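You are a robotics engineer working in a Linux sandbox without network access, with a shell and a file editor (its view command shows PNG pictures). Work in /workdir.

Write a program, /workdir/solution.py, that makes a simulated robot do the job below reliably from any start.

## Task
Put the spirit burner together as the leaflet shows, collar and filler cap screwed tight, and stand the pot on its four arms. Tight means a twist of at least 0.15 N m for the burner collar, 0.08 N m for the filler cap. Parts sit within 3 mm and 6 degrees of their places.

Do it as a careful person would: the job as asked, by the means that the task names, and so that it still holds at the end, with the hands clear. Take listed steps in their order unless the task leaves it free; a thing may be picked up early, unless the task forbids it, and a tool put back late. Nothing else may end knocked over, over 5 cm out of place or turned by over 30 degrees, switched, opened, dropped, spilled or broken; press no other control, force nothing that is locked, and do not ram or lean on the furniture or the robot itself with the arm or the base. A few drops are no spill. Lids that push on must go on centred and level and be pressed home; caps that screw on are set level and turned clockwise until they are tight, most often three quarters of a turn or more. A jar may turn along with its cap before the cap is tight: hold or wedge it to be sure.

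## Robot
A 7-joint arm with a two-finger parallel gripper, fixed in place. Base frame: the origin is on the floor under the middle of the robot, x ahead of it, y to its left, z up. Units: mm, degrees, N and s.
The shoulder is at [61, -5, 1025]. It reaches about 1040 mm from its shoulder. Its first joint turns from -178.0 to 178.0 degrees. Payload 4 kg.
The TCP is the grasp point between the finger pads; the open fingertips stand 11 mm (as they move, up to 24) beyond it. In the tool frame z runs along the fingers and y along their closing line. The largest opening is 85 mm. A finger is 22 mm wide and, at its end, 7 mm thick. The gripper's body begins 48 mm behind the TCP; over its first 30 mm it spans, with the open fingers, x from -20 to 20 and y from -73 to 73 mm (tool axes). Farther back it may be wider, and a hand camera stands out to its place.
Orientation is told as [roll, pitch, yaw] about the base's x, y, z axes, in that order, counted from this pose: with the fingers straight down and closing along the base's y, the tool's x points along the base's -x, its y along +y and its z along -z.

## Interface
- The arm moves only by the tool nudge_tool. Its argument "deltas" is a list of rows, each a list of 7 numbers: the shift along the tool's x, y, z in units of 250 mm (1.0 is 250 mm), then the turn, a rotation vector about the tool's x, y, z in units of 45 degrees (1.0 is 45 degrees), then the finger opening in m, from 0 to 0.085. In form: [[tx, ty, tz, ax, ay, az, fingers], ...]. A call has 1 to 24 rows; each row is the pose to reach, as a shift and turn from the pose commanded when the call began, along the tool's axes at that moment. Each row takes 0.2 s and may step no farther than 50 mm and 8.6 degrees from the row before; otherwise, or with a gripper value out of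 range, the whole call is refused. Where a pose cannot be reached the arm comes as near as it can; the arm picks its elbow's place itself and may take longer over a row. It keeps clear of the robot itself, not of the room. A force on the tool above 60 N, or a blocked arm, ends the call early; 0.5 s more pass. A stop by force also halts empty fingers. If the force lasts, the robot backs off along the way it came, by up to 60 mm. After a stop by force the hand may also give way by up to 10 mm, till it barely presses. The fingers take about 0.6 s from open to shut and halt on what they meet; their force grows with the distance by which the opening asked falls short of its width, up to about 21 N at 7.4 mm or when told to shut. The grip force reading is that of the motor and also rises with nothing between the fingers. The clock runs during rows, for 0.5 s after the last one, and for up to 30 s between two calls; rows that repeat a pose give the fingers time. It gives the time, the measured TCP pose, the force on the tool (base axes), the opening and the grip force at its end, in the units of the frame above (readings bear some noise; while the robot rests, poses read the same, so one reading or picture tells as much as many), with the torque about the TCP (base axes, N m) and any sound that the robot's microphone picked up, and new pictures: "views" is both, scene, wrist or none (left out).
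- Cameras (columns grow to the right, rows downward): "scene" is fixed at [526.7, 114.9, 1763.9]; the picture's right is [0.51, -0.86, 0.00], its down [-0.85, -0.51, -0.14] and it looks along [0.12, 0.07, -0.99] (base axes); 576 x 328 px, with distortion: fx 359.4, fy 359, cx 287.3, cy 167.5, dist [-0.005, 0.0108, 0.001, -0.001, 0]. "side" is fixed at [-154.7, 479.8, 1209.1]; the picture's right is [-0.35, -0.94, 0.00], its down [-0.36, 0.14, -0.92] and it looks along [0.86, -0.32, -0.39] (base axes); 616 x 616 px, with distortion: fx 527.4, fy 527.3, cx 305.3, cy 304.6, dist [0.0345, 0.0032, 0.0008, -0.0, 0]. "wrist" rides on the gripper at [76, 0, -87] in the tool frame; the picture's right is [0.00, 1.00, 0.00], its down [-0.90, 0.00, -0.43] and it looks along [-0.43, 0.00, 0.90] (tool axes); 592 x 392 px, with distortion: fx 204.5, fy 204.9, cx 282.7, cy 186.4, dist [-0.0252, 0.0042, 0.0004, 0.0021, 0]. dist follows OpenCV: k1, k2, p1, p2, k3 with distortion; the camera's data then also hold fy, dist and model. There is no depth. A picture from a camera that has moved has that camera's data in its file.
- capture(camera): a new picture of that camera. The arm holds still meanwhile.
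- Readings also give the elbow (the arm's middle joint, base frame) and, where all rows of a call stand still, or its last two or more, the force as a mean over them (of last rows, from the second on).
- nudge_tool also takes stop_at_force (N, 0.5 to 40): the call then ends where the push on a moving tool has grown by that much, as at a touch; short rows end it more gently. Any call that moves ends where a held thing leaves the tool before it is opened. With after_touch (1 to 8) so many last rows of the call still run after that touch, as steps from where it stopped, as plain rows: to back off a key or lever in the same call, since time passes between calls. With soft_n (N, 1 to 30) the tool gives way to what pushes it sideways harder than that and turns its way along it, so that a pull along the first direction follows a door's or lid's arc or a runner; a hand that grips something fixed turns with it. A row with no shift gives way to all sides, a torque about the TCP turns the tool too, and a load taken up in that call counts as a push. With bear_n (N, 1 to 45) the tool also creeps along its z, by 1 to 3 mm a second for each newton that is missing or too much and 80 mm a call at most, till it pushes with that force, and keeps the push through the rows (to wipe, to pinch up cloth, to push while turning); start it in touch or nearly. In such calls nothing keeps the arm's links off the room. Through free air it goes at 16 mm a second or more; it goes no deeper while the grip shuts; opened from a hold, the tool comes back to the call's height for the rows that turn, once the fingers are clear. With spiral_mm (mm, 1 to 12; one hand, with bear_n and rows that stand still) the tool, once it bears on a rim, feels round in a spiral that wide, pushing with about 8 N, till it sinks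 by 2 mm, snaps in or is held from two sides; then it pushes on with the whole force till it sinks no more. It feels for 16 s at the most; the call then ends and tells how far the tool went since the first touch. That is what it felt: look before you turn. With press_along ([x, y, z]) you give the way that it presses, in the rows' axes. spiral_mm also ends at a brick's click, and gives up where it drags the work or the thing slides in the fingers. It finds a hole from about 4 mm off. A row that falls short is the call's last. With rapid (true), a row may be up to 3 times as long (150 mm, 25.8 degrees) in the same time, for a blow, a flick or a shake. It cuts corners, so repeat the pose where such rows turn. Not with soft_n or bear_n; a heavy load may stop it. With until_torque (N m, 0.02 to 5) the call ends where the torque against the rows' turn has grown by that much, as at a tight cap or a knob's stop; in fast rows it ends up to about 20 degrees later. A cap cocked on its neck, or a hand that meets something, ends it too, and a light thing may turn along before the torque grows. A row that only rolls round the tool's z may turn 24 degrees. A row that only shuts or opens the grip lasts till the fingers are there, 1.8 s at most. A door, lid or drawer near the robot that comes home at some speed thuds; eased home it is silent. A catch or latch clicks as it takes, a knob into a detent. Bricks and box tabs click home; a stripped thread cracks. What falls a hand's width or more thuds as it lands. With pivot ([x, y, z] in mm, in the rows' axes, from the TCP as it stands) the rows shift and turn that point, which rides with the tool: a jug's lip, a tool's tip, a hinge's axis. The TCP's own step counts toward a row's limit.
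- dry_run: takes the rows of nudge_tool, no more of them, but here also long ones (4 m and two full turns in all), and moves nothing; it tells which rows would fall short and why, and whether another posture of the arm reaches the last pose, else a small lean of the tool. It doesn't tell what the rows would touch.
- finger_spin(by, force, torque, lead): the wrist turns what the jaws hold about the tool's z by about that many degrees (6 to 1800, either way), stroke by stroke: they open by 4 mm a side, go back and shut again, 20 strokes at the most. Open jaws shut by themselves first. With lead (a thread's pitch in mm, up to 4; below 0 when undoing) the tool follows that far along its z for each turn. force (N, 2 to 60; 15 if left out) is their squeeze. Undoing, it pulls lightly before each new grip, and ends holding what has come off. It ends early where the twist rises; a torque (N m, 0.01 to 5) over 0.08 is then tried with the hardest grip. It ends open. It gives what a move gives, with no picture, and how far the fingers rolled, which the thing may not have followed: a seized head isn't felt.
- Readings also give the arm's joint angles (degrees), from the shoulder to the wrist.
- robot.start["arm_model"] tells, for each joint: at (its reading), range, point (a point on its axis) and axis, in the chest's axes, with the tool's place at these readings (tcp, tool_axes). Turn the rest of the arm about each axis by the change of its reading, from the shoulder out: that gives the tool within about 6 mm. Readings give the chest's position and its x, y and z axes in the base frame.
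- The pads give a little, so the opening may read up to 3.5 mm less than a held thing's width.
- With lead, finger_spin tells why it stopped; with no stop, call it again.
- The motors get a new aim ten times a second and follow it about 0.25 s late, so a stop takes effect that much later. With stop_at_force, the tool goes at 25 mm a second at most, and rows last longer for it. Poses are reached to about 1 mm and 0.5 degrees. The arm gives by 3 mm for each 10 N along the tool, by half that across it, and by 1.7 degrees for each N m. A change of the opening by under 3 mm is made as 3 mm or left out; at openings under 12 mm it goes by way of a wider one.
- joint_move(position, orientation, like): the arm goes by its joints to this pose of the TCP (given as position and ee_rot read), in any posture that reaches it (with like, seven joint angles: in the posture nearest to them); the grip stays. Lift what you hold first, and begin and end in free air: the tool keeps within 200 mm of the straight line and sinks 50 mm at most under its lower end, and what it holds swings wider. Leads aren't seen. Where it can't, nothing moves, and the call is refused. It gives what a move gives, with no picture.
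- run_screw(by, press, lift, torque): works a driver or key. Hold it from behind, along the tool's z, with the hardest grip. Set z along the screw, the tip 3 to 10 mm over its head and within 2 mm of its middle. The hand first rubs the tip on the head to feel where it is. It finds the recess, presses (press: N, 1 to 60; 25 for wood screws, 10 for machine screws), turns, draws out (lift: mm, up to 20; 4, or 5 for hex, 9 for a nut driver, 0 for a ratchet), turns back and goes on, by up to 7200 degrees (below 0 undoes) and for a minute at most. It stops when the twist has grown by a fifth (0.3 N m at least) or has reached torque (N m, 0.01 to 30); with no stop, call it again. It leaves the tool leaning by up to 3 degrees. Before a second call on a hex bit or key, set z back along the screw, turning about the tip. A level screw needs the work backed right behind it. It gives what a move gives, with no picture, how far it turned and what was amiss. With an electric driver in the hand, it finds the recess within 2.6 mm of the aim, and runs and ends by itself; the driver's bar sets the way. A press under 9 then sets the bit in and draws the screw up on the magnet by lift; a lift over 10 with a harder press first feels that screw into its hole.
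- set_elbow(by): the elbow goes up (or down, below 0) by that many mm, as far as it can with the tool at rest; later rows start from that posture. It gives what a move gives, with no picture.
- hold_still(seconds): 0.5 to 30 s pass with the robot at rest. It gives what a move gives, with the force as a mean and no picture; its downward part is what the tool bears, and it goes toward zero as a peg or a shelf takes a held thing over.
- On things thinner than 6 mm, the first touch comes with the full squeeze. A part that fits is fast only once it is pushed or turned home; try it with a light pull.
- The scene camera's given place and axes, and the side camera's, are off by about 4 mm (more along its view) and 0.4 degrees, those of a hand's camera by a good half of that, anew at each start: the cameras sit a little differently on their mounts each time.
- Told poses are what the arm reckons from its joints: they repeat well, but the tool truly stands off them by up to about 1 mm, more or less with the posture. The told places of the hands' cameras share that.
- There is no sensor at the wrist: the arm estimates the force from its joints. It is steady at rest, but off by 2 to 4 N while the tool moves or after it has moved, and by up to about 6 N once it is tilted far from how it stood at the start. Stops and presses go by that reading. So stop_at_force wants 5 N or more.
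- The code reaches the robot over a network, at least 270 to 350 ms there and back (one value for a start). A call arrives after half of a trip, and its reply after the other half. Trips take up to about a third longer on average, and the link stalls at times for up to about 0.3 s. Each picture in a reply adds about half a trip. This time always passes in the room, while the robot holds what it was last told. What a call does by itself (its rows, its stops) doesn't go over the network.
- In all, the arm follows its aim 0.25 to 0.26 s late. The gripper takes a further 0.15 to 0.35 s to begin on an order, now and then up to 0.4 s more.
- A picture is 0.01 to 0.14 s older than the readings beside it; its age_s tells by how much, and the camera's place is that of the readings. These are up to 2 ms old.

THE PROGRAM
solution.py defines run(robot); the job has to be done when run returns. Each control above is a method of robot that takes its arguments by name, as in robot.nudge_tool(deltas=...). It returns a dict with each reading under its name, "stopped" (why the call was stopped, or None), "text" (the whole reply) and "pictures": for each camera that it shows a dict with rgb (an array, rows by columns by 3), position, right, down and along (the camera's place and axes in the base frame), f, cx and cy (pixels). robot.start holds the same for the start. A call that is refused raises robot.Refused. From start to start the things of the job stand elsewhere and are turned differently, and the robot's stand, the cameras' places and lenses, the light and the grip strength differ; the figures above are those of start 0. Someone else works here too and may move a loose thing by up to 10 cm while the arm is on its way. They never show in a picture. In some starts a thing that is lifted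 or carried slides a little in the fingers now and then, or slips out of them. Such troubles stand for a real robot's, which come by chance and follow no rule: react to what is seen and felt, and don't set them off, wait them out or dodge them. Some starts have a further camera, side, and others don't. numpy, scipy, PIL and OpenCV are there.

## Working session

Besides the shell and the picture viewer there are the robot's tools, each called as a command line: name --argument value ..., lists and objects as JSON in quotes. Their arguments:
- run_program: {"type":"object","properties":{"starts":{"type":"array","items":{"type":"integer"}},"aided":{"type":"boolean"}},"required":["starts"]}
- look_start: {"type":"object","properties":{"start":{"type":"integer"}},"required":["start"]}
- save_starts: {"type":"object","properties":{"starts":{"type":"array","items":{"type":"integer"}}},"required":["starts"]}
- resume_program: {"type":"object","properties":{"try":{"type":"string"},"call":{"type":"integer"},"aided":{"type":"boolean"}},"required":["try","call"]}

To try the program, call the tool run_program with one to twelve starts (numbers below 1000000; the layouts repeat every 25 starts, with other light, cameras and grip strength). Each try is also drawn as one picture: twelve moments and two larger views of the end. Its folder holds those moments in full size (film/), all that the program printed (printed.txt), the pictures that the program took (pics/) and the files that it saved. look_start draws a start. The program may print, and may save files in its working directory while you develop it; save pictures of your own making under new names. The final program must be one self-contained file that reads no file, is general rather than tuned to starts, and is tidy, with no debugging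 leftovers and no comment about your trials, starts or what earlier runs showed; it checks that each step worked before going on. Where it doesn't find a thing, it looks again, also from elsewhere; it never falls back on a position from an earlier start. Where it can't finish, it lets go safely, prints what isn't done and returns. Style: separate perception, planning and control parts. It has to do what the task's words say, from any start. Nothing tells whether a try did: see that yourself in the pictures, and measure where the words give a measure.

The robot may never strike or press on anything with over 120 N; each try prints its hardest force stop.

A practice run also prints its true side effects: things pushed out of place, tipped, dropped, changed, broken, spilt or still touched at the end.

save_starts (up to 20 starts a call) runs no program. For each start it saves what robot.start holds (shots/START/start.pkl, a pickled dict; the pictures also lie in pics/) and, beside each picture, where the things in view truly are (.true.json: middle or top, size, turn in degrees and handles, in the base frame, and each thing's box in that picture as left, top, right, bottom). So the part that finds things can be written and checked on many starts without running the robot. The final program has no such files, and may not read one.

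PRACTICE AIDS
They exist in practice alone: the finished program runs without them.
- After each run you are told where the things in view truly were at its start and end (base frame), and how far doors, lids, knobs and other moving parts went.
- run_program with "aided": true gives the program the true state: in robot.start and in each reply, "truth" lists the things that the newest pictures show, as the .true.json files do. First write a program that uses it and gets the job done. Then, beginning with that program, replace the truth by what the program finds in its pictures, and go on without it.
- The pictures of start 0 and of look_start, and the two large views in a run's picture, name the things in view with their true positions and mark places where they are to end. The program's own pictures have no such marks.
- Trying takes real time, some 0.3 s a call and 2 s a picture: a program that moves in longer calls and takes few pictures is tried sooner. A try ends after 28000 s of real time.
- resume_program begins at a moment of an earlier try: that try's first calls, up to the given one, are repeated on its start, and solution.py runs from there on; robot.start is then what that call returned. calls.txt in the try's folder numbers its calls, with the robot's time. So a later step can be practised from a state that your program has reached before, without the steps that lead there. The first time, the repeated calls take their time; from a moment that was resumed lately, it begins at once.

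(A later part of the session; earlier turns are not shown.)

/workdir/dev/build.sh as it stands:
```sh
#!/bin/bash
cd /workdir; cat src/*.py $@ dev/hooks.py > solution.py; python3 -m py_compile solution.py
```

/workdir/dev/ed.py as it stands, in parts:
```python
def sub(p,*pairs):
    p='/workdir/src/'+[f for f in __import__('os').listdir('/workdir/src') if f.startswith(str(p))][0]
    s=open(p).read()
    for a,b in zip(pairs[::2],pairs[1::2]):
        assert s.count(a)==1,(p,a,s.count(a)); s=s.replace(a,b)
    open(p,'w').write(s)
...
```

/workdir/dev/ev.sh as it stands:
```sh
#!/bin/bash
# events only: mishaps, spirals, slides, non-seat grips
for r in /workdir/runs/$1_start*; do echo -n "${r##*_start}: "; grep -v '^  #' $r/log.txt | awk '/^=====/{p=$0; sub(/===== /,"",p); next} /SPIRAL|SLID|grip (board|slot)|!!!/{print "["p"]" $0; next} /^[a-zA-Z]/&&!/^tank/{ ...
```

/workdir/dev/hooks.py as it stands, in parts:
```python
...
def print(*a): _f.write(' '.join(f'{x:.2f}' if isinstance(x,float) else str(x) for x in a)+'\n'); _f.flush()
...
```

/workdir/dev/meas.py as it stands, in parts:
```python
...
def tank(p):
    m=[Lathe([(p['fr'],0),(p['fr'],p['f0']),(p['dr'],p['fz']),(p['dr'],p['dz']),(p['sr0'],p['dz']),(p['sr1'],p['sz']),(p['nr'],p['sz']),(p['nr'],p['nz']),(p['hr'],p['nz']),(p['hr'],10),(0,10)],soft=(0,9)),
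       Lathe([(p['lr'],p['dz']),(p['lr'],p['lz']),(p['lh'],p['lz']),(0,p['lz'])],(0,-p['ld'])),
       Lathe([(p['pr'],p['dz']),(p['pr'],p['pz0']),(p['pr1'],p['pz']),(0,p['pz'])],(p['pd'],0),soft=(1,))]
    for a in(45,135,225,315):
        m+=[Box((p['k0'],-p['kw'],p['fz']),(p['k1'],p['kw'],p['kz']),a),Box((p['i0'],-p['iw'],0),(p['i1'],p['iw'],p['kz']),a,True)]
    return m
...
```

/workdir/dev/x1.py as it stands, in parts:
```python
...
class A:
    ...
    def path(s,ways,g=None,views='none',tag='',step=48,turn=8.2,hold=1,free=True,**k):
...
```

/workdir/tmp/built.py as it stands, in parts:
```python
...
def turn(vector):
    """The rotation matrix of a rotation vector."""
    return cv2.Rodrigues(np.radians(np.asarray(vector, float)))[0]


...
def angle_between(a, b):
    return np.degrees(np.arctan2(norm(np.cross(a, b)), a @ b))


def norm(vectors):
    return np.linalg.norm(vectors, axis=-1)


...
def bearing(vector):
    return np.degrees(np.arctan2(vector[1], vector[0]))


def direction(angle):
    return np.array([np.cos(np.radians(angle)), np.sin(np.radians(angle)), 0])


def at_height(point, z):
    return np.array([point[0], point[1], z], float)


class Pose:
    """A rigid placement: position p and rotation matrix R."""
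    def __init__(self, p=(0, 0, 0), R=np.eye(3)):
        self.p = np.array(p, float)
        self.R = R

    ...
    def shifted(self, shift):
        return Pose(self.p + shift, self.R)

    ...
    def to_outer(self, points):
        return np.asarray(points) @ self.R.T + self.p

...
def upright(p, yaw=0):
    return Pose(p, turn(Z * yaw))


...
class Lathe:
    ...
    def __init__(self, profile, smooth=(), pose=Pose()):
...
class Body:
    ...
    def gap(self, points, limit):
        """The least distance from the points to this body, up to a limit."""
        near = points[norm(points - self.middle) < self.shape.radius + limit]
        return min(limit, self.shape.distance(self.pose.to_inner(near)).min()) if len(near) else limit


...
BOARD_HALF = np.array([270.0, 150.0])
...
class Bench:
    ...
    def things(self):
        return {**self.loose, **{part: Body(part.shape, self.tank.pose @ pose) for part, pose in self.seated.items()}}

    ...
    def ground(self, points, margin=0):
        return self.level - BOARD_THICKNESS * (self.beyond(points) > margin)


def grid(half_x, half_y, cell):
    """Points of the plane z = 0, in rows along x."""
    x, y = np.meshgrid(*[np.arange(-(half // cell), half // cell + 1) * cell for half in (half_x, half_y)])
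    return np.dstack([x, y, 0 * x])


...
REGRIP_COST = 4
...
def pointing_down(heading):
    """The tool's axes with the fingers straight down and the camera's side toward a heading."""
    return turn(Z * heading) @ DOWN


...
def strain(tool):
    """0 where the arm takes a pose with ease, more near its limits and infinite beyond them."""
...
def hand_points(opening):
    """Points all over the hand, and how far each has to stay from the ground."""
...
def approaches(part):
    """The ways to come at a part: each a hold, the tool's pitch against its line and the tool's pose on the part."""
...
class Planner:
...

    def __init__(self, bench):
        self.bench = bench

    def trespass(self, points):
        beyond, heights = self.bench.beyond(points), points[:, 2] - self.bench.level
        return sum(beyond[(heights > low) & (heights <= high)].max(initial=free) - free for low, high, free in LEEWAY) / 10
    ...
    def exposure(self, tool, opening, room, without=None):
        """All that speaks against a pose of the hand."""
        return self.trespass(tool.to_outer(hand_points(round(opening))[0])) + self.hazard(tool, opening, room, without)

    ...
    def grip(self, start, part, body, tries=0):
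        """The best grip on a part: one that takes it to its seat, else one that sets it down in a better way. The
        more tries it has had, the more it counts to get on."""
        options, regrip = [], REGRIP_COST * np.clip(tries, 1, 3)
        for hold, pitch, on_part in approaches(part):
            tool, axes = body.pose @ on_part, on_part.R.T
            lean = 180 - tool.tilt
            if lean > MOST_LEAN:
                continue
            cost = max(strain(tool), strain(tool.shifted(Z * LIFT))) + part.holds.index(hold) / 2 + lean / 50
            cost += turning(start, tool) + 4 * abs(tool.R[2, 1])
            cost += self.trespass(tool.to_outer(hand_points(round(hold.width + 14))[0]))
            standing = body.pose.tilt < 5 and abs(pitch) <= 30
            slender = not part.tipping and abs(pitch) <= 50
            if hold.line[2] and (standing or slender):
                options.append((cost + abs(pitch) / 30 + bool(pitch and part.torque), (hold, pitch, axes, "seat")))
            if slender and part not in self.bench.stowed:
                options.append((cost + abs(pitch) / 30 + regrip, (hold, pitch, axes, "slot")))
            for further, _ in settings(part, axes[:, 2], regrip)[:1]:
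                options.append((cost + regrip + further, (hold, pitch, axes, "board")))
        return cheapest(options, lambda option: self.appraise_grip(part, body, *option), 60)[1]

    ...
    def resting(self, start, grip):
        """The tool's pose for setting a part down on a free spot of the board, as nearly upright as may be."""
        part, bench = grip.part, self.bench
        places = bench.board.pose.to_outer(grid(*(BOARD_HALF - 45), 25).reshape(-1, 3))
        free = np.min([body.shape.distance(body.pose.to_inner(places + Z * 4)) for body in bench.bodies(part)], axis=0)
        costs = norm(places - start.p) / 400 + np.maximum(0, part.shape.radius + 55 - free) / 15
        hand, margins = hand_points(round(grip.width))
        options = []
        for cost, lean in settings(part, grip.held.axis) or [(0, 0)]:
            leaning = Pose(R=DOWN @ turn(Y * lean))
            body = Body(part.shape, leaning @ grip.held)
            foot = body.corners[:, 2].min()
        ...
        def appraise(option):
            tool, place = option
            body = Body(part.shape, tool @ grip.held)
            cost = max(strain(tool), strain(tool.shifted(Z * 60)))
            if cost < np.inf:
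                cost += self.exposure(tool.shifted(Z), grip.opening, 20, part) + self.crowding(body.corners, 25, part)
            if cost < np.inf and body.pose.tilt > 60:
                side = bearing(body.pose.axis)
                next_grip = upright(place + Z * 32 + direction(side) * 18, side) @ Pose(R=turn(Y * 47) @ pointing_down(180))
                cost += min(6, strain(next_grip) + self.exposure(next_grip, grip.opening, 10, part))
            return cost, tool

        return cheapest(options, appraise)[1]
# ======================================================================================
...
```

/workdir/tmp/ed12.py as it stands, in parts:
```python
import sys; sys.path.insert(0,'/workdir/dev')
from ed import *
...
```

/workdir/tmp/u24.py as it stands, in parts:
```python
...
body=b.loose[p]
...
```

```bash
cd /workdir; cat dev/ed.py; cat > tmp/ed13.py <<'E'
import sys; sys.path.insert(0,'/workdir/dev')
from ed import *
sub(5,'''    def __init__(self, bench):
        self.bench = bench

    def trespass''','''    def __init__(self, bench):
        self.bench = bench
        self.taken_from = collections.defaultdict(list)

    def trespass''',
'''        options, regrip = [], REGRIP_COST * np.clip(tries, 1, 3)
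''','''        options, regrip = [], REGRIP_COST * np.clip(tries, 1, 3)
        self.taken_from[part].append(body.pose)
''',
'''                cost += min(6, strain(next_grip) + self.exposure(next_grip, grip.opening, 10, part))
''','''                cost += min(6, strain(next_grip) + self.exposure(next_grip, grip.opening, 10, part))
                cost += 3 * sum(norm(body.pose.p - pose.p) < 50 and angle_between(body.pose.axis, pose.axis) < 40
                                for pose in self.taken_from[part])
''',
"grid(*(BOARD_HALF - 45), 25)","grid(*(BOARD_HALF - 45), 25)")
E
python3 tmp/ed13.py; dev/build.sh; cd tmp; (timeout 500 python3 u23.py 8 7 > o1.txt &  timeout 500 python3 u17.py 18 22 0 1 3 4 5 6 > o2.txt; wait); cat o1.txt o2.txt
```

```text
def sub(p,*pairs):
    p='/workdir/src/'+[f for f in __import__('os').listdir('/workdir/src') if f.startswith(str(p))][0]
    s=open(p).read()
    for a,b in zip(pairs[::2],pairs[1::2]):
        assert s.count(a)==1,(p,a,s.count(a)); s=s.replace(a,b)
    open(p,'w').write(s)
def span(p,a,b,new):
    p='/workdir/src/'+[f for f in __import__('os').listdir('/workdir/src') if f.startswith(str(p))][0]
    s=open(p).read(); i=s.index(a); j=s.index(b,i+1) if b else len(s); open(p,'w').write(s[:i]+new+s[j:])
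0 15 [-143.  -12.] 90 arm 1 w12 p90 board t92|w12 p38 L692 c1.4 2s
1 2 [144.  -7.] 90 arm 1 w12 p90 board t92|w12 p45 L693 c2.4 2s
2 0 [98. 97.] 90 arm 1 NONE 0s
3 3 [  -2. -110.] 90 arm 1 w12 p90 board t92|w12 p90 board t92|w12 p90 board t92|w52 p45 slot c2.9|w4 p0 L679 c0.2 7s
4 24 [217.  39.] 90 arm 1 w75 p90 board t90|w75 p90 board t90|w75 p90 board t90|w75 p90 board t90|w75 p90 board t90 9s
5 10 [-107.  -14.] 90 arm 1 w75 p90 board t90|w12 p45 slot c2.3|w4 p0 L667 c0.1 2s
6 6 [ -43. -114.] 90 arm 1 w52 p45 L622 c2.7 1s
7 6 [-206. -100.] 90 arm 1 w12 p90 board t92|w12 p45 slot c2.1|w4 p0 L667 c0.1 3s
18 0.6s| tube w12 p0 L724 c1.6| seal w21 p14 L706 c0.1|guard w58 p0 L725 c0.6|uffer w21 p20 L731 c3.8|arm 1 w52 p16 L729 c1.3|arm 2 w52 p8 L719 c0.5|pot w55 p20 L707 c0.0 20s
22 0.7s|pot w55 p22 board t0|pot w55 p10 L734 c1.3 17s
0 0.6s|r cap w21 p20 L672 c0.3|arm 1 w52 p12 L714 c0.6|pot w55 p16 L709 c0.0 18s
1 0.8s|crown w27 p22 L541 c0.4|uffer w21 p20 L674 c3.2|arm 4 w4 p0 L595 c1.5 15s
3 0.8s|arm 1 w52 p0 L665 c0.3 14s
4 0.8s|r cap w21 p20 L575 c0.5|uffer w21 p22 L695 c3.3|arm 4 w4 p0 L613 c1.7 14s
5 0.9s|uffer w21 p30 L671 c1.5|arm 1 w4 p0 L645 c1.7|pot w55 p20 L674 c1.6 15s
6 0.8s|guard w58 p22 L553 c0.0|uffer w21 p22 L683 c1.4|arm 1 w4 p0 L667 c1.8 15s
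```

```bash
cd /workdir/tmp; python3 u24.py 7 4 2>&1 | cut -c1-260
```

```text
at [216.79  38.52   1.9 ] axis 162 near [('pot', 15)] 30
64 Counter({'board': 48, 'seat': 8, 'slot': 8}) [('seat', -30, inf), ('seat', -38, inf), ('seat', -30, inf), ('seat', -45, inf), ('seat', -38, inf), ('seat', -45, np.float64(inf)), ('seat', 45, inf), ('seat', 45, inf), ('slot', -30, inf), ('slot', -38, inf)]
at [-195.64   99.58    5.26] axis -150 near [] 30
45 Counter({'board': 35, 'slot': 6, 'seat': 4}) [('seat', -45, inf), ('seat', -45, inf), ('seat', -38, inf), ('seat', -38, inf), ('slot', -45, inf), ('slot', -45, inf), ('slot', -38, inf), ('slot', -38, inf), ('slot', -45, np.float64(inf)), ('slot', 45, np.flo
at [-220.64   49.58    5.26] axis -150 near [] 30
40 Counter({'board': 33, 'seat': 4, 'slot': 3}) [('seat', -45, inf), ('seat', -45, inf), ('seat', -38, inf), ('seat', -38, inf), ('slot', -45, inf), ('slot', -45, inf), ('slot', -38, inf)]
45.0 inf inf [-0.49 -0.54 -0.69] [inf, inf, inf]
-45.0 0.0 inf [0.49 0.54 0.69] [inf, inf, inf]
```

```bash
cd /workdir/tmp; cat >> u24.py <<'E'
for hold,pitch,on in approaches(p):
    t=body.pose@on
    if hold.width==12 and abs(pitch)==45 and t.tilt>100:
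        t=t.shifted(Z*10); pts,m=hand_points(26); pts=t.to_outer(pts)
        print(pitch,'ground',(pts[:,2]-m-b.ground(pts,1)).min().round(1),[(th.name,round(o.gap(pts,30),1)) for th,o in b.things().items() if o.gap(pts,30)<30],b.tank.gap(pts,30), t.p-body.pose.p)
side=bearing(body.pose.axis); place=at_height(body.pose.to_outer(p.shape.heart),b.level)
ng=upright(place + Z * 32 + direction(side) * 18, side) @ Pose(R=turn(Y * 47) @ pointing_down(180)); print(ng.p-body.pose.p,ng.axis,ng.R[:,0],pl.exposure(ng,26,10,p))
E
python3 u24.py 7 4 2>&1 | cut -c1-260 | tail -3
```

```text
45.0 ground -3.9 [('wick block', np.float64(17.2)), ('pot arm 1', np.float64(4.9))] 30 [-27.54 -52.59  21.05]
-45.0 ground -3.9 [('pot arm 1', np.float64(5.0))] 30 [-27.54 -52.59  21.05]
[-24.88 -43.08  28.87] [ 0.37  0.63 -0.68] [0.34 0.59 0.73] 0.0
```

run_program --starts '[125,126,128,129,130,131,133,134,135,137,138,142]' --aided true

```text
start 125: the program ran to its end; ended at 598 s after 161 calls; force stops 0; side effects: none; picture: runs/019_start125/film.png
truly, at the start (base frame, mm): spirit tank middle [682.0, 272.0, 761.0], turned -45.0 degrees; wick tube middle [502.0, 283.0, 767.0], turned -45.0 degrees; fibre seal middle [490.0, 457.0, 739.0], turned 91.0 degrees; flame crown middle [564.0, 221.0, 743.0], turned 96.0 degrees; wind guard middle [586.0, 486.0, 756.0], turned -68.0 degrees; copper snuffer middle [539.0, 259.0, 757.0], turned -140.0 degrees; pot arm middle [699.0, 122.0, 779.0], turned -135.0 degrees; pot arm middle [726.0, 96.0, 779.0], turned -135.0 degrees; pot arm middle [753.0, 69.0, 779.0], turned -135.0 degrees; pot arm middle [780.0, 42.0, 779.0], turned -135.0 degrees; one cup pot middle [852.0, 173.0, 778.0], turned -37.0 degrees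; burner collar middle [557.0, 392.0, 746.0], turned 12.0 degrees; filler cap middle [686.0, 436.0, 747.0], turned 123.0 degrees
truly, at the end (base frame, mm): spirit tank middle [594.0, 386.0, 761.0], turned -54.0 degrees; wick tube middle [594.0, 386.0, 776.0], turned -70.0 degrees; fibre seal middle [594.0, 386.0, 787.0], turned 52.0 degrees; flame crown middle [593.0, 386.0, 799.0], turned 99.0 degrees; wind guard middle [592.0, 497.0, 756.0], turned -69.0 degrees; copper snuffer middle [541.0, 271.0, 757.0], turned -140.0 degrees; pot arm middle [701.0, 132.0, 779.0], turned -136.0 degrees; pot arm middle [727.0, 105.0, 779.0], turned -136.0 degrees; pot arm middle [754.0, 78.0, 779.0], turned -136.0 degrees; pot arm middle [780.0, 50.0, 779.0], turned -136.0 degrees; one cup pot middle [853.0, 180.0, 778.0], turned -38.0 degrees; burner collar middle [594.0, 386.0, 784.0], turned 23.0 degrees; filler cap middle [559.0, 361.0, 779.0], turned 157.0 degrees; wick block middle [505.0, 295.0, 747.0], turned -46.0 degrees; grey work board middle [667.0, 265.0, 731.0], turned -46.0 degrees; carrier stem middle [491.0, 562.0, 820.0], turned -45.0 degrees

start 126: the program ran to its end; ended at 860 s after 255 calls; force stops 0; side effects: none; picture: runs/019_start126/film.png
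truly, at the start (base frame, mm): spirit tank middle [494.0, 287.0, 761.0], turned 44.0 degrees; wick tube middle [325.0, 318.0, 767.0], turned -45.0 degrees; fibre seal middle [384.0, 576.0, 734.0], turned -120.0 degrees; flame crown middle [576.0, 408.0, 743.0], turned 118.0 degrees; wind guard middle [417.0, 455.0, 756.0], turned -125.0 degrees; copper snuffer middle [482.0, 496.0, 757.0], turned 115.0 degrees; pot arm middle [523.0, 158.0, 779.0], turned -135.0 degrees; pot arm middle [550.0, 131.0, 779.0], turned -135.0 degrees; pot arm middle [576.0, 104.0, 779.0], turned -135.0 degrees; pot arm middle [603.0, 77.0, 779.0], turned -135.0 degrees; one cup pot middle [675.0, 208.0, 778.0], turned -37.0 degrees; burner collar middle [291.0, 392.0, 746.0], turned 29.0 degrees; filler cap middle [356.0, 383.0, 747.0], turned 143.0 degrees; wick block middle [325.0, 318.0, 747.0], turned -45.0 degrees; small tea glass middle [180.0, 470.0, 764.0], turned -45.0 degrees; small tea glass middle [244.0, 534.0, 764.0], turned -45.0 degrees
truly, at the end (base frame, mm): spirit tank middle [493.0, 288.0, 761.0], turned 40.0 degrees; wick tube middle [492.0, 288.0, 776.0], turned -65.0 degrees; fibre seal middle [493.0, 288.0, 787.0], turned -120.0 degrees; flame crown middle [493.0, 288.0, 799.0], turned 106.0 degrees; wind guard middle [493.0, 289.0, 788.0], turned -136.0 degrees; copper snuffer middle [526.0, 316.0, 789.0], turned 54.0 degrees; pot arm middle [496.0, 333.0, 788.0], turned 85.0 degrees; pot arm middle [538.0, 284.0, 788.0], turned -5.0 degrees; pot arm middle [489.0, 243.0, 788.0], turned -95.0 degrees; pot arm middle [448.0, 292.0, 788.0], turned 175.0 degrees; one cup pot middle [520.0, 311.0, 866.0], turned 40.0 degrees; burner collar middle [493.0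, 288.0, 784.0], turned -7.0 degrees; filler cap middle [520.0, 255.0, 779.0], turned 106.0 degrees; wick block middle [325.0, 318.0, 747.0], turned -45.0 degrees; grey work board middle [488.0, 290.0, 731.0], turned -45.0 degrees; carrier stem middle [315.0, 598.0, 820.0], turned -45.0 degrees

start 128: the program ran to its end; ended at 935 s after 277 calls; force stops 0; side effects: none; picture: runs/019_start128/film.png
truly, at the start (base frame, mm): spirit tank middle [561.0, 350.0, 761.0], turned -50.0 degrees; wick tube middle [361.0, 354.0, 767.0], turned -45.0 degrees; fibre seal middle [411.0, 220.0, 734.0], turned -32.0 degrees; flame crown middle [441.0, 431.0, 743.0], turned -37.0 degrees; wind guard middle [389.0, 556.0, 756.0], turned 157.0 degrees; copper snuffer middle [392.0, 406.0, 757.0], turned -96.0 degrees; pot arm middle [558.0, 193.0, 779.0], turned -135.0 degrees; pot arm middle [585.0, 166.0, 779.0], turned -135.0 degrees; pot arm middle [612.0, 139.0, 779.0], turned -135.0 degrees; pot arm middle [639.0, 113.0, 779.0], turned -135.0 degrees; one cup pot middle [720.0, 235.0, 778.0], turned 34.0 degrees; burner collar middle [229.0, 430.0, 740.0], turned 59.0 degrees; filler cap middle [402.0, 326.0, 747.0], turned 101.0 degrees; grey work board middle [523.0, 325.0, 731.0], turned -45.0 degrees; wick block middle [361.0, 354.0, 747.0], turned -45.0 degrees; arm rack middle [583.0, 138.0, 749.0], turned -45.0 degrees
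truly, at the end (base frame, mm): spirit tank middle [561.0, 350.0, 761.0], turned -50.0 degrees; wick tube middle [561.0, 350.0, 776.0], turned -65.0 degrees; fibre seal middle [561.0, 350.0, 787.0], turned 21.0 degrees; flame crown middle [562.0, 349.0, 799.0], turned -53.0 degrees; wind guard middle [562.0, 350.0, 788.0], turned 145.0 degrees; copper snuffer middle [589.0, 317.0, 789.0], turned -80.0 degrees; pot arm middle [565.0, 395.0, 788.0], turned 85.0 degrees; pot arm middle [557.0, 305.0, 788.0], turned -95.0 degrees; pot arm middle [516.0, 353.0, 788.0], turned 175.0 degrees; pot arm middle [606.0, 346.0, 788.0], turned -5.0 degrees; one cup pot middle [584.0, 323.0, 866.0], turned -50.0 degrees; burner collar middle [561.0, 350.0, 784.0], turned 42.0 degrees; filler cap middle [528.0, 322.0, 779.0], turned -114.0 degrees; grey work board middle [523.0, 325.0, 731.0], turned -45.0 degrees; burner leaflet middle [746.0, 544.0, 858.0], turned -55.0 degrees; arm rack middle [583.0, 159.0, 749.0], turned -30.0 degrees

start 129: the program ran to its end; ended at 852 s after 259 calls; force stops 0; side effects: none; picture: runs/019_start129/film.png
truly, at the start (base frame, mm): spirit tank middle [523.0, 270.0, 761.0], turned 47.0 degrees; wick tube middle [361.0, 283.0, 767.0], turned -45.0 degrees; fibre seal middle [296.0, 280.0, 739.0], turned 168.0 degrees; flame crown middle [509.0, 424.0, 743.0], turned -101.0 degrees; wind guard middle [351.0, 395.0, 756.0], turned -61.0 degrees; copper snuffer middle [655.0, 330.0, 757.0], turned 75.0 degrees; pot arm middle [558.0, 122.0, 779.0], turned -135.0 degrees; pot arm middle [585.0, 96.0, 779.0], turned -135.0 degrees; pot arm middle [612.0, 69.0, 779.0], turned -135.0 degrees; pot arm middle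 [639.0, 42.0, 779.0], turned -135.0 degrees; one cup pot middle [664.0, 181.0, 778.0], turned 30.0 degrees; burner collar middle [409.0, 555.0, 740.0], turned 41.0 degrees; filler cap middle [564.0, 413.0, 747.0], turned 66.0 degrees; arm rack middle [583.0, 67.0, 749.0], turned -45.0 degrees; grey work board middle [523.0, 255.0, 731.0], turned -45.0 degrees; wick block middle [361.0, 283.0, 747.0], turned -45.0 degrees
truly, at the end (base frame, mm): spirit tank middle [523.0, 270.0, 761.0], turned 47.0 degrees; wick tube middle [523.0, 271.0, 776.0], turned -59.0 degrees; fibre seal middle [523.0, 271.0, 787.0], turned 157.0 degrees; flame crown middle [523.0, 270.0, 799.0], turned -116.0 degrees; wind guard middle [523.0, 270.0, 788.0], turned -84.0 degrees; copper snuffer middle [553.0, 301.0, 789.0], turned -53.0 degrees; pot arm middle [522.0, 315.0, 788.0], turned 92.0 degrees; pot arm middle [568.0, 272.0, 788.0], turned 2.0 degrees; pot arm middle [524.0, 225.0, 788.0], turned -88.0 degrees; pot arm middle [478.0, 269.0, 788.0], turned -178.0 degrees; one cup pot middle [548.0, 296.0, 866.0], turned 46.0 degrees; burner collar middle [523.0, 270.0, 784.0], turned 47.0 degrees; filler cap middle [554.0, 241.0, 779.0], turned -10.0 degrees; arm rack middle [582.0, 66.0, 749.0], turned -45.0 degrees; grey work board middle [523.0, 255.0, 731.0], turned -45.0 degrees; burner leaflet middle [754.0, 446.0, 858.0], turned -49.0 degrees

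start 130: the program ran to its end; ended at 1140 s after 334 calls; force stops 0; side effects: none; picture: runs/019_start130/film.png
truly, at the start (base frame, mm): spirit tank middle [576.0, 237.0, 761.0], turned -45.0 degrees; wick tube middle [396.0, 247.0, 767.0], turned -45.0 degrees; fibre seal middle [473.0, 139.0, 739.0], turned 56.0 degrees; flame crown middle [499.0, 332.0, 743.0], turned -96.0 degrees; wind guard middle [470.0, 450.0, 756.0], turned -33.0 degrees; copper snuffer middle [686.0, 320.0, 745.0], turned -100.0 degrees; pot arm middle [593.0, 87.0, 779.0], turned -135.0 degrees; pot arm middle [620.0, 60.0, 779.0], turned -135.0 degrees; pot arm middle [647.0, 33.0, 779.0], turned -135.0 degrees; pot arm middle [674.0, 6.0, 779.0], turned -135.0 degrees; one cup pot middle [776.0, 191.0, 778.0], turned 148.0 degrees; burner collar middle [307.0, 366.0, 741.0], turned 51.0 degrees; filler cap middle [618.0, 435.0, 735.0], turned 119.0 degrees; small tea glass middle [251.0, 400.0, 764.0], turned -45.0 degrees; small tea glass middle [315.0, 463.0, 764.0], turned -45.0 degrees; carrier stem middle [385.0, 527.0, 820.0], turned -45.0 degrees
truly, at the end (base frame, mm): spirit tank middle [577.0, 237.0, 761.0], turned -45.0 degrees; wick tube middle [576.0, 237.0, 776.0], turned -60.0 degrees; fibre seal middle [576.0, 237.0, 787.0], turned 54.0 degrees; flame crown middle [577.0, 237.0, 799.0], turned -110.0 degrees; wind guard middle [577.0, 237.0, 788.0], turned -56.0 degrees; copper snuffer middle [607.0, 206.0, 789.0], turned -1.0 degrees; pot arm middle [577.0, 282.0, 788.0], turned 90.0 degrees; pot arm middle [576.0, 192.0, 788.0], turned -90.0 degrees; pot arm middle [531.0, 237.0, 788.0], turned 180.0 degrees; pot arm middle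 [621.0, 237.0, 788.0], turned 0.0 degrees; one cup pot middle [600.0, 209.0, 866.0], turned -48.0 degrees; burner collar middle [577.0, 237.0, 784.0], turned 31.0 degrees; filler cap middle [546.0, 206.0, 779.0], turned -80.0 degrees; drying towel middle [962.0, 60.0, 758.0], its own corners [[946.0, -68.0, 744.0], [936.0, 27.0, 731.0], [1055.0, 83.0, 754.0], [859.0, 127.0, 773.0]], 22% lying open; linen tray middle [940.0, 10.0, 745.0], turned -45.0 degrees; arm rack middle [618.0, 31.0, 749.0], turned -45.0 degrees

start 131: the program ran to its end; ended at 902 s after 272 calls; force stops 0; side effects: none; picture: runs/019_start131/film.png
truly, at the start (base frame, mm): spirit tank middle [612.0, 202.0, 761.0], turned -45.0 degrees; wick tube middle [431.0, 212.0, 767.0], turned -45.0 degrees; fibre seal middle [358.0, 238.0, 739.0], turned -128.0 degrees; flame crown middle [551.0, 325.0, 743.0], turned 66.0 degrees; wind guard middle [532.0, 455.0, 756.0], turned -32.0 degrees; copper snuffer middle [647.0, 342.0, 757.0], turned 78.0 degrees; pot arm middle [629.0, 52.0, 779.0], turned -135.0 degrees; pot arm middle [656.0, 25.0, 779.0], turned -135.0 degrees; pot arm middle [682.0, -2.0, 779.0], turned -135.0 degrees; pot arm middle [709.0, -29.0, 779.0], turned -135.0 degrees; one cup pot middle [752.0, 118.0, 778.0], turned -159.0 degrees; burner collar middle [539.0, 100.0, 746.0], turned -117.0 degrees; filler cap middle [602.0, 409.0, 735.0], turned -43.0 degrees; wick block middle [431.0, 212.0, 747.0], turned -45.0 degrees; grey work board middle [594.0, 184.0, 731.0], turned -45.0 degrees; carrier stem middle [421.0, 491.0, 820.0], turned -45.0 degrees
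truly, at the end (base frame, mm): spirit tank middle [612.0, 202.0, 761.0], turned -45.0 degrees; wick tube middle [612.0, 202.0, 776.0], turned -60.0 degrees; fibre seal middle [612.0, 201.0, 787.0], turned -142.0 degrees; flame crown middle [612.0, 202.0, 799.0], turned 48.0 degrees; wind guard middle [612.0, 202.0, 788.0], turned -63.0 degrees; copper snuffer middle [642.0, 171.0, 789.0], turned -151.0 degrees; pot arm middle [612.0, 157.0, 788.0], turned -90.0 degrees; pot arm middle [567.0, 202.0, 788.0], turned -180.0 degrees; pot arm middle [612.0, 247.0, 788.0], turned 90.0 degrees; pot arm middle [657.0, 202.0, 788.0], turned 0.0 degrees; one cup pot middle [638.0, 177.0, 866.0], turned -45.0 degrees; burner collar middle [612.0, 202.0, 784.0], turned -26.0 degrees; filler cap middle [581.0, 171.0, 779.0], turned 62.0 degrees; arm rack middle [653.0, -4.0, 749.0], turned -46.0 degrees; grey work board middle [594.0, 184.0, 731.0], turned -45.0 degrees; wick block middle [432.0, 212.0, 747.0], turned -45.0 degrees

start 133: the program ran to its end; ended at 960 s after 292 calls; force stops 0; side effects: none; picture: runs/019_start133/film.png
truly, at the start (base frame, mm): spirit tank middle [541.0, 343.0, 761.0], turned -45.0 degrees; wick tube middle [361.0, 354.0, 767.0], turned -45.0 degrees; fibre seal middle [394.0, 271.0, 739.0], turned 162.0 degrees; flame crown middle [479.0, 241.0, 743.0], turned 91.0 degrees; wind guard middle [419.0, 493.0, 756.0], turned -81.0 degrees; copper snuffer middle [694.0, 395.0, 737.0], turned -31.0 degrees; pot arm middle [558.0, 193.0, 779.0], turned -135.0 degrees; pot arm middle [585.0, 166.0, 779.0], turned -135.0 degrees; pot arm middle [612.0, 139.0, 779.0], turned -135.0 degrees; pot arm middle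 [639.0, 113.0, 779.0], turned -135.0 degrees; one cup pot middle [711.0, 244.0, 778.0], turned -37.0 degrees; burner collar middle [304.0, 457.0, 746.0], turned 15.0 degrees; filler cap middle [460.0, 416.0, 747.0], turned 132.0 degrees; arm rack middle [583.0, 138.0, 749.0], turned -45.0 degrees; dry tag middle [798.0, -76.0, 767.0], turned 45.0 degrees
truly, at the end (base frame, mm): spirit tank middle [541.0, 343.0, 761.0], turned -45.0 degrees; wick tube middle [540.0, 343.0, 776.0], turned -60.0 degrees; fibre seal middle [541.0, 343.0, 787.0], turned 164.0 degrees; flame crown middle [541.0, 343.0, 799.0], turned 90.0 degrees; wind guard middle [541.0, 343.0, 788.0], turned -50.0 degrees; copper snuffer middle [571.0, 312.0, 789.0], turned -13.0 degrees; pot arm middle [541.0, 298.0, 788.0], turned -90.0 degrees; pot arm middle [496.0, 343.0, 788.0], turned 180.0 degrees; pot arm middle [541.0, 388.0, 788.0], turned 90.0 degrees; pot arm middle [586.0, 343.0, 788.0], turned 0.0 degrees; one cup pot middle [567.0, 318.0, 866.0], turned -45.0 degrees; burner collar middle [541.0, 343.0, 784.0], turned 57.0 degrees; filler cap middle [510.0, 312.0, 779.0], turned 129.0 degrees; arm rack middle [573.0, 175.0, 749.0], turned -22.0 degrees; grey work board middle [523.0, 325.0, 731.0], turned -45.0 degrees; wick block middle [360.0, 353.0, 747.0], turned -45.0 degrees

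start 134: the program ran to its end; ended at 1214 s after 352 calls; force stops 0; side effects: none; picture: runs/019_start134/film.png
truly, at the start (base frame, mm): spirit tank middle [541.0, 343.0, 761.0], turned -45.0 degrees; wick tube middle [361.0, 354.0, 767.0], turned -45.0 degrees; fibre seal middle [424.0, 243.0, 739.0], turned 169.0 degrees; flame crown middle [574.0, 511.0, 731.0], turned -105.0 degrees; wind guard middle [444.0, 585.0, 756.0], turned 48.0 degrees; copper snuffer middle [410.0, 402.0, 757.0], turned -71.0 degrees; pot arm middle [558.0, 193.0, 779.0], turned -135.0 degrees; pot arm middle [585.0, 166.0, 779.0], turned -135.0 degrees; pot arm middle [612.0, 139.0, 779.0], turned -135.0 degrees; pot arm middle [639.0, 113.0, 779.0], turned -135.0 degrees; one cup pot middle [704.0, 284.0, 778.0], turned 51.0 degrees; burner collar middle [422.0, 455.0, 746.0], turned -160.0 degrees; filler cap middle [537.0, 541.0, 735.0], turned 62.0 degrees; small tea glass middle [216.0, 506.0, 764.0], turned -45.0 degrees; small tea glass middle [156.0, 566.0, 764.0], turned -45.0 degrees; small tea glass middle [279.0, 569.0, 764.0], turned -45.0 degrees
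truly, at the end (base frame, mm): spirit tank middle [541.0, 343.0, 761.0], turned -45.0 degrees; wick tube middle [542.0, 343.0, 776.0], turned -60.0 degrees; fibre seal middle [542.0, 343.0, 787.0], turned 170.0 degrees; flame crown middle [542.0, 343.0, 799.0], turned -66.0 degrees; wind guard middle [542.0, 343.0, 788.0], turned 32.0 degrees; copper snuffer middle [572.0, 313.0, 789.0], turned 179.0 degrees; pot arm middle [651.0, 202.0, 756.0], turned -109.0 degrees; pot arm middle [496.0, 343.0, 788.0], turned 180.0 degrees; pot arm middle [542.0, 388.0, 788.0], turned 90.0 degrees; pot arm middle [587.0, 343.0, 788.0], turned 0.0 degrees; one cup pot middle [721.0, 284.0, 778.0], turned 95.0 degrees; burner collar middle [541.0, 343.0, 784.0], turned 176.0 degrees; filler cap middle [511.0, 313.0, 779.0], turned 106.0 degrees; arm rack middle [620.0, 240.0, 749.0], turned 6.0 degrees; drying towel middle [926.0, 166.0, 758.0], its own corners [[910.0, 38.0, 744.0], [900.0, 133.0, 731.0], [1020.0, 189.0, 754.0], [823.0, 233.0, 773.0]], 22% lying open; linen tray middle [905.0, 116.0, 745.0], turned -45.0 degrees

start 135: the program ran to its end; ended at 912 s after 267 calls; force stops 0; side effects: none; picture: runs/019_start135/film.png
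truly, at the start (base frame, mm): spirit tank middle [612.0, 202.0, 761.0], turned -45.0 degrees; wick tube middle [431.0, 212.0, 767.0], turned -45.0 degrees; fibre seal middle [376.0, 354.0, 734.0], turned -120.0 degrees; flame crown middle [504.0, 148.0, 743.0], turned 160.0 degrees; wind guard middle [512.0, 366.0, 756.0], turned -98.0 degrees; copper snuffer middle [650.0, 363.0, 745.0], turned -26.0 degrees; pot arm middle [629.0, 52.0, 779.0], turned -135.0 degrees; pot arm middle [656.0, 25.0, 779.0], turned -135.0 degrees; pot arm middle [682.0, -2.0, 779.0], turned -135.0 degrees; pot arm middle [709.0, -29.0, 779.0], turned -135.0 degrees; one cup pot middle [780.0, 97.0, 778.0], turned -128.0 degrees; burner collar middle [540.0, 93.0, 746.0], turned -135.0 degrees; filler cap middle [771.0, 243.0, 735.0], turned -167.0 degrees; arm rack middle [654.0, -4.0, 749.0], turned -45.0 degrees; wick block middle [431.0, 212.0, 747.0], turned -45.0 degrees; grey work board middle [594.0, 184.0, 731.0], turned -45.0 degrees
truly, at the end (base frame, mm): spirit tank middle [611.0, 202.0, 761.0], turned -47.0 degrees; wick tube middle [611.0, 202.0, 776.0], turned -62.0 degrees; fibre seal middle [611.0, 202.0, 787.0], turned -115.0 degrees; flame crown middle [611.0, 202.0, 799.0], turned 163.0 degrees; wind guard middle [612.0, 202.0, 788.0], turned -55.0 degrees; copper snuffer middle [641.0, 170.0, 789.0], turned 70.0 degrees; pot arm middle [613.0, 247.0, 788.0], turned 88.0 degrees; pot arm middle [610.0, 157.0, 788.0], turned -92.0 degrees; pot arm middle [566.0, 204.0, 788.0], turned 178.0 degrees; pot arm middle [656.0, 200.0, 788.0], turned -2.0 degrees; one cup pot middle [637.0, 177.0, 866.0], turned -42.0 degrees; burner collar middle [611.0, 202.0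, 784.0], turned -49.0 degrees; filler cap middle [579.0, 173.0, 779.0], turned 165.0 degrees; arm rack middle [653.0, -4.0, 749.0], turned -45.0 degrees; grey work board middle [594.0, 184.0, 731.0], turned -45.0 degrees; wick block middle [431.0, 212.0, 747.0], turned -45.0 degrees

start 137: the program ran to its end; ended at 1097 s after 323 calls; force stops 0; side effects: none; picture: runs/019_start137/film.png
truly, at the start (base frame, mm): spirit tank middle [600.0, 395.0, 761.0], turned 57.0 degrees; wick tube middle [396.0, 389.0, 767.0], turned -45.0 degrees; fibre seal middle [390.0, 579.0, 735.0], turned -124.0 degrees; flame crown middle [573.0, 554.0, 743.0], turned -50.0 degrees; wind guard middle [408.0, 494.0, 756.0], turned -102.0 degrees; copper snuffer middle [449.0, 357.0, 757.0], turned -168.0 degrees; pot arm middle [593.0, 229.0, 779.0], turned -135.0 degrees; pot arm middle [620.0, 202.0, 779.0], turned -135.0 degrees; pot arm middle [647.0, 175.0, 779.0], turned -135.0 degrees; pot arm middle [674.0, 148.0, 779.0], turned -135.0 degrees; one cup pot middle [746.0, 279.0, 778.0], turned -37.0 degrees; burner collar middle [299.0, 438.0, 746.0], turned -144.0 degrees; filler cap middle [520.0, 544.0, 747.0], turned -162.0 degrees; arm rack middle [619.0, 173.0, 749.0], turned -45.0 degrees
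truly, at the end (base frame, mm): spirit tank middle [600.0, 395.0, 761.0], turned 57.0 degrees; wick tube middle [601.0, 395.0, 776.0], turned -64.0 degrees; fibre seal middle [600.0, 395.0, 787.0], turned -169.0 degrees; flame crown middle [601.0, 395.0, 799.0], turned -58.0 degrees; wind guard middle [601.0, 395.0, 788.0], turned -128.0 degrees; copper snuffer middle [624.0, 431.0, 789.0], turned -131.0 degrees; pot arm middle [592.0, 439.0, 788.0], turned 102.0 degrees; pot arm middle [645.0, 404.0, 788.0], turned 12.0 degrees; pot arm middle [610.0, 351.0, 788.0], turned -79.0 degrees; pot arm middle [556.0, 386.0, 788.0], turned -168.0 degrees; one cup pot middle [620.0, 425.0, 866.0], turned 56.0 degrees; burner collar middle [600.0, 395.0, 784.0], turned -171.0 degrees; filler cap middle [636.0, 371.0, 779.0], turned 98.0 degrees; grey work board middle [559.0, 361.0, 731.0], turned -45.0 degrees; arm rack middle [618.0, 173.0, 749.0], turned -45.0 degrees; wick block middle [396.0, 389.0, 747.0], turned -45.0 degrees

start 138: the program ran to its end; ended at 961 s after 291 calls; force stops 0; side effects: none; picture: runs/019_start138/film.png
truly, at the start (base frame, mm): spirit tank middle [612.0, 272.0, 761.0], turned -45.0 degrees; wick tube middle [431.0, 283.0, 767.0], turned -45.0 degrees; fibre seal middle [371.0, 432.0, 727.0], turned -50.0 degrees; flame crown middle [466.0, 315.0, 743.0], turned -156.0 degrees; wind guard middle [508.0, 490.0, 756.0], turned -49.0 degrees; copper snuffer middle [777.0, 334.0, 735.0], turned 129.0 degrees; pot arm middle [629.0, 122.0, 779.0], turned -135.0 degrees; pot arm middle [656.0, 96.0, 779.0], turned -135.0 degrees; pot arm middle [682.0, 69.0, 779.0], turned -135.0 degrees; pot arm middle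 [709.0, 42.0, 779.0], turned -135.0 degrees; one cup pot middle [799.0, 178.0, 778.0], turned -113.0 degrees; burner collar middle [302.0, 376.0, 740.0], turned -129.0 degrees; filler cap middle [534.0, 421.0, 747.0], turned 142.0 degrees; small tea glass middle [286.0, 435.0, 764.0], turned -45.0 degrees; small tea glass middle [226.0, 495.0, 764.0], turned -45.0 degrees; small tea glass middle [350.0, 499.0, 764.0], turned -45.0 degrees
truly, at the end (base frame, mm): spirit tank middle [611.0, 272.0, 761.0], turned -45.0 degrees; wick tube middle [611.0, 272.0, 776.0], turned -60.0 degrees; fibre seal middle [611.0, 272.0, 787.0], turned -80.0 degrees; flame crown middle [611.0, 272.0, 799.0], turned -173.0 degrees; wind guard middle [611.0, 272.0, 788.0], turned -75.0 degrees; copper snuffer middle [641.0, 242.0, 789.0], turned 87.0 degrees; pot arm middle [611.0, 318.0, 788.0], turned 90.0 degrees; pot arm middle [611.0, 227.0, 788.0], turned -90.0 degrees; pot arm middle [566.0, 273.0, 788.0], turned 180.0 degrees; pot arm middle [656.0, 272.0, 788.0], turned 0.0 degrees; one cup pot middle [637.0, 248.0, 866.0], turned -45.0 degrees; burner collar middle [611.0, 272.0, 784.0], turned 160.0 degrees; filler cap middle [581.0, 242.0, 779.0], turned -122.0 degrees; grey work board middle [594.0, 255.0, 731.0], turned -45.0 degrees; wick block middle [431.0, 283.0, 747.0], turned -45.0 degrees; burner leaflet middle [791.0, 481.0, 858.0], turned -43.0 degrees

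start 142: the program ran to its end; ended at 958 s after 291 calls; force stops 0; side effects: none; picture: runs/019_start142/film.png
truly, at the start (base frame, mm): spirit tank middle [612.0, 272.0, 761.0], turned -45.0 degrees; wick tube middle [431.0, 283.0, 767.0], turned -45.0 degrees; fibre seal middle [489.0, 142.0, 735.0], turned 137.0 degrees; flame crown middle [666.0, 387.0, 743.0], turned 132.0 degrees; wind guard middle [470.0, 451.0, 756.0], turned 146.0 degrees; copper snuffer middle [625.0, 476.0, 735.0], turned 141.0 degrees; pot arm middle [629.0, 122.0, 779.0], turned -135.0 degrees; pot arm middle [656.0, 96.0, 779.0], turned -135.0 degrees; pot arm middle [682.0, 69.0, 779.0], turned -135.0 degrees; pot arm middle [709.0, 42.0, 779.0], turned -135.0 degrees; one cup pot middle [773.0, 193.0, 778.0], turned -3.0 degrees; burner collar middle [356.0, 323.0, 746.0], turned 134.0 degrees; filler cap middle [553.0, 164.0, 747.0], turned -164.0 degrees; arm rack middle [654.0, 67.0, 749.0], turned -45.0 degrees; wick block middle [431.0, 283.0, 747.0], turned -45.0 degrees; grey work board middle [594.0, 255.0, 731.0], turned -45.0 degrees
truly, at the end (base frame, mm): spirit tank middle [612.0, 273.0, 761.0], turned -46.0 degrees; wick tube middle [612.0, 273.0, 776.0], turned -61.0 degrees; fibre seal middle [612.0, 273.0, 787.0], turned 165.0 degrees; flame crown middle [612.0, 273.0, 799.0], turned 132.0 degrees; wind guard middle [612.0, 272.0, 788.0], turned 118.0 degrees; copper snuffer middle [641.0, 242.0, 789.0], turned -107.0 degrees; pot arm middle [611.0, 228.0, 788.0], turned -91.0 degrees; pot arm middle [613.0, 318.0, 788.0], turned 89.0 degrees; pot arm middle [567.0, 273.0, 788.0], turned 179.0 degrees; pot arm middle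 [657.0, 272.0, 788.0], turned -1.0 degrees; one cup pot middle [637.0, 247.0, 866.0], turned -46.0 degrees; burner collar middle [612.0, 273.0, 784.0], turned 105.0 degrees; filler cap middle [581.0, 243.0, 779.0], turned 4.0 degrees; grey work board middle [594.0, 255.0, 731.0], turned -45.0 degrees; burner leaflet middle [832.0, 465.0, 858.0], turned -57.0 degrees; wick block middle [432.0, 283.0, 747.0], turned -45.0 degrees
```

```bash
cd /workdir; dev/ev.sh 019 1100
```

```text
125: [filler cap] SPIRAL [-5.79 -.24 .69];filler cap: it does not sit right;[filler cap] stock: cap err [-14.1 -1.5 -17.] tilt 50/0 !!! MISSING [];Stopped: the tank is no longer to be seen. Not done: filler cap, wind guard, copper snuffer, pot arm 1, pot ar;real 1628;

126: [fibre seal] grip board [10.73 . 22.1] 120.00 21 35;copper snuffer: it is no longer there;[pot arm 1] hand truth err [.6 .5 6.2] tilt 0/2 !!!;The burner is together and the pot stands on it.;real 2108;

128: [fibre seal] grip board [10.85 . 20.37] 112.50 21 35;[burner collar] grip board [6.36 . 27.5] 135.00 31.50 45.50;[wind guard] FOUND wind guard err [-.7 45.7 9.2] tilt 31/0 !!! .44 .07;[pot arm 2] FOUND pot arm 2 err [11. -14.9 -.7] tilt 6/3 !!! 1.00 .09;The burner is together and the pot stands on it.;real 2222;

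129: [burner collar] grip board [8.31 . 17.69] 67.50 31.50 45.50;[burner collar] grip board [6.36 . 27.5] 135.00 31.50 45.50;The burner is together and the pot stands on it.;real 2072;

130: [burner collar] grip board [6.36 . 27.5] 135.00 31.50 45.50;[filler cap] grip board [6.93 . 15.07] 45.00 21 35;[filler cap] grip board [6.93 . 28.93] 135.00 21 35;pot: the fingers met something;pot: it does not sit right;Stopped: the pot was not found. Not done: pot;real 2516;

131: [filler cap] grip board [-10.77 . 14.53] 52.50 21 35;[filler cap] grip board [-7.77 . 27.97] 127.50 21 35;pot arm 1: stopped in row 5: the held thing left the tool; the commanded pose is now the measured one;The burner is together and the pot stands on it.;real 2243;

133: [copper snuffer] grip board [-14.31 . 16.36] 67.50 21 35;[copper snuffer] grip board [-7.14 . 26.78] 127.50 21 35;[pot arm 1] hand truth err [-.5 -.4 8.] tilt 0/3 !!!;[pot arm 2] FOUND pot arm 2 err [-11. -6.8 .4] tilt 3/3 !!! 1.00 .16;The burner is together and the pot stands on it.;real 2272;

134: [fibre seal] SLID 2;[filler cap] grip board [-7.9 . 30.49] 150.00 21 35;[pot arm 2] FOUND pot arm 2 err [-11.9 -9.7 -.3] tilt 2/3 !!! 1.00 .14;[pot arm 4] SPIRAL [.44 -.36 27.15];[pot arm 4] SPIRAL [.47 .92 27.15];[pot arm 4] SPIRAL [1.43 .84 26.85];pot arm 4: it did not go down into its place;[pot arm 4] stock: 4 err [-56.8 182.7 -36.7] tilt 100/2 !!! MISSING [];[pot arm 4] FOUND pot arm 4 err [-97.5 190.8 -64.5] tilt 91/2 !!! .07 .95;pot arm 4: there is no room to grip it;[pot arm 4] stock: 4 err [-60.6 228.1 -59.] tilt 100/2 !!! MISSING [];[pot arm 4] FOUND pot arm 4 err [-57.1 166.3 -70.9] tilt 90/2 !!! .03 .46;[pot arm 4] stock: 4 err [21.1 -4.6 .6] tilt 90/41 !!! MISSING [];[pot arm 4] FOUND pot arm 4 err [3.6 26.9 -6.2] tilt 89/41 !!!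 .35 .09;Stopped: the pot arm 4 was not found. Not done: pot arm 4, pot;real 2833;

135: [fibre seal] grip board [10.85 . 21.87] 112.50 21 35;wind guard: stopped in row 7: the held thing left the tool; the commanded pose is now the measured one;[pot arm 4] hand truth err [-.7 1.5 6.9] tilt 0/2 !!!;The burner is together and the pot stands on it.;real 2198;

137: [fibre seal] grip board [10.93 . 21.62] 105.00 21 35;[fibre seal] FOUND fibre seal err [3.2 -1.5 6.4] tilt 2/0 !!! .33 .56;fibre seal: the fingers did not close on it;2 fibre seal: it could not be lifted;flame crown: stopped in row 5: the held thing left the tool; the commanded pose is now the measured one;The burner is together and the pot stands on it.;real 2535;

138: [burner collar] grip board [8.31 . 17.69] 67.50 31.50 45.50;[burner collar] grip board [8.31 . 24.58] 112.50 31.50 45.50;[copper snuffer] grip board [-6.36 . 14.94] 45.00 21 35;[copper snuffer] grip board [-8.92 . 20.13] 82.50 21 35;[copper snuffer] grip board [-7.14 . 26.78] 127.50 21 35;The burner is together and the pot stands on it.;real 2240;

142: [fibre seal] grip board [10.85 . 21.87] 112.50 21 35;[copper snuffer] grip board [-5.48 . 15.66] 37.50 21 35;[copper snuffer] grip board [-8.69 . 18.97] 75.00 21 35;[copper snuffer] grip board [6.36 . 27.66] 135.00 21 35;[pot arm 2] FOUND pot arm 2 err [-12.5 -11.6 -.3] tilt 3/4 !!! 1.00 .15;The burner is together and the pot stands on it.;real 2241;
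```

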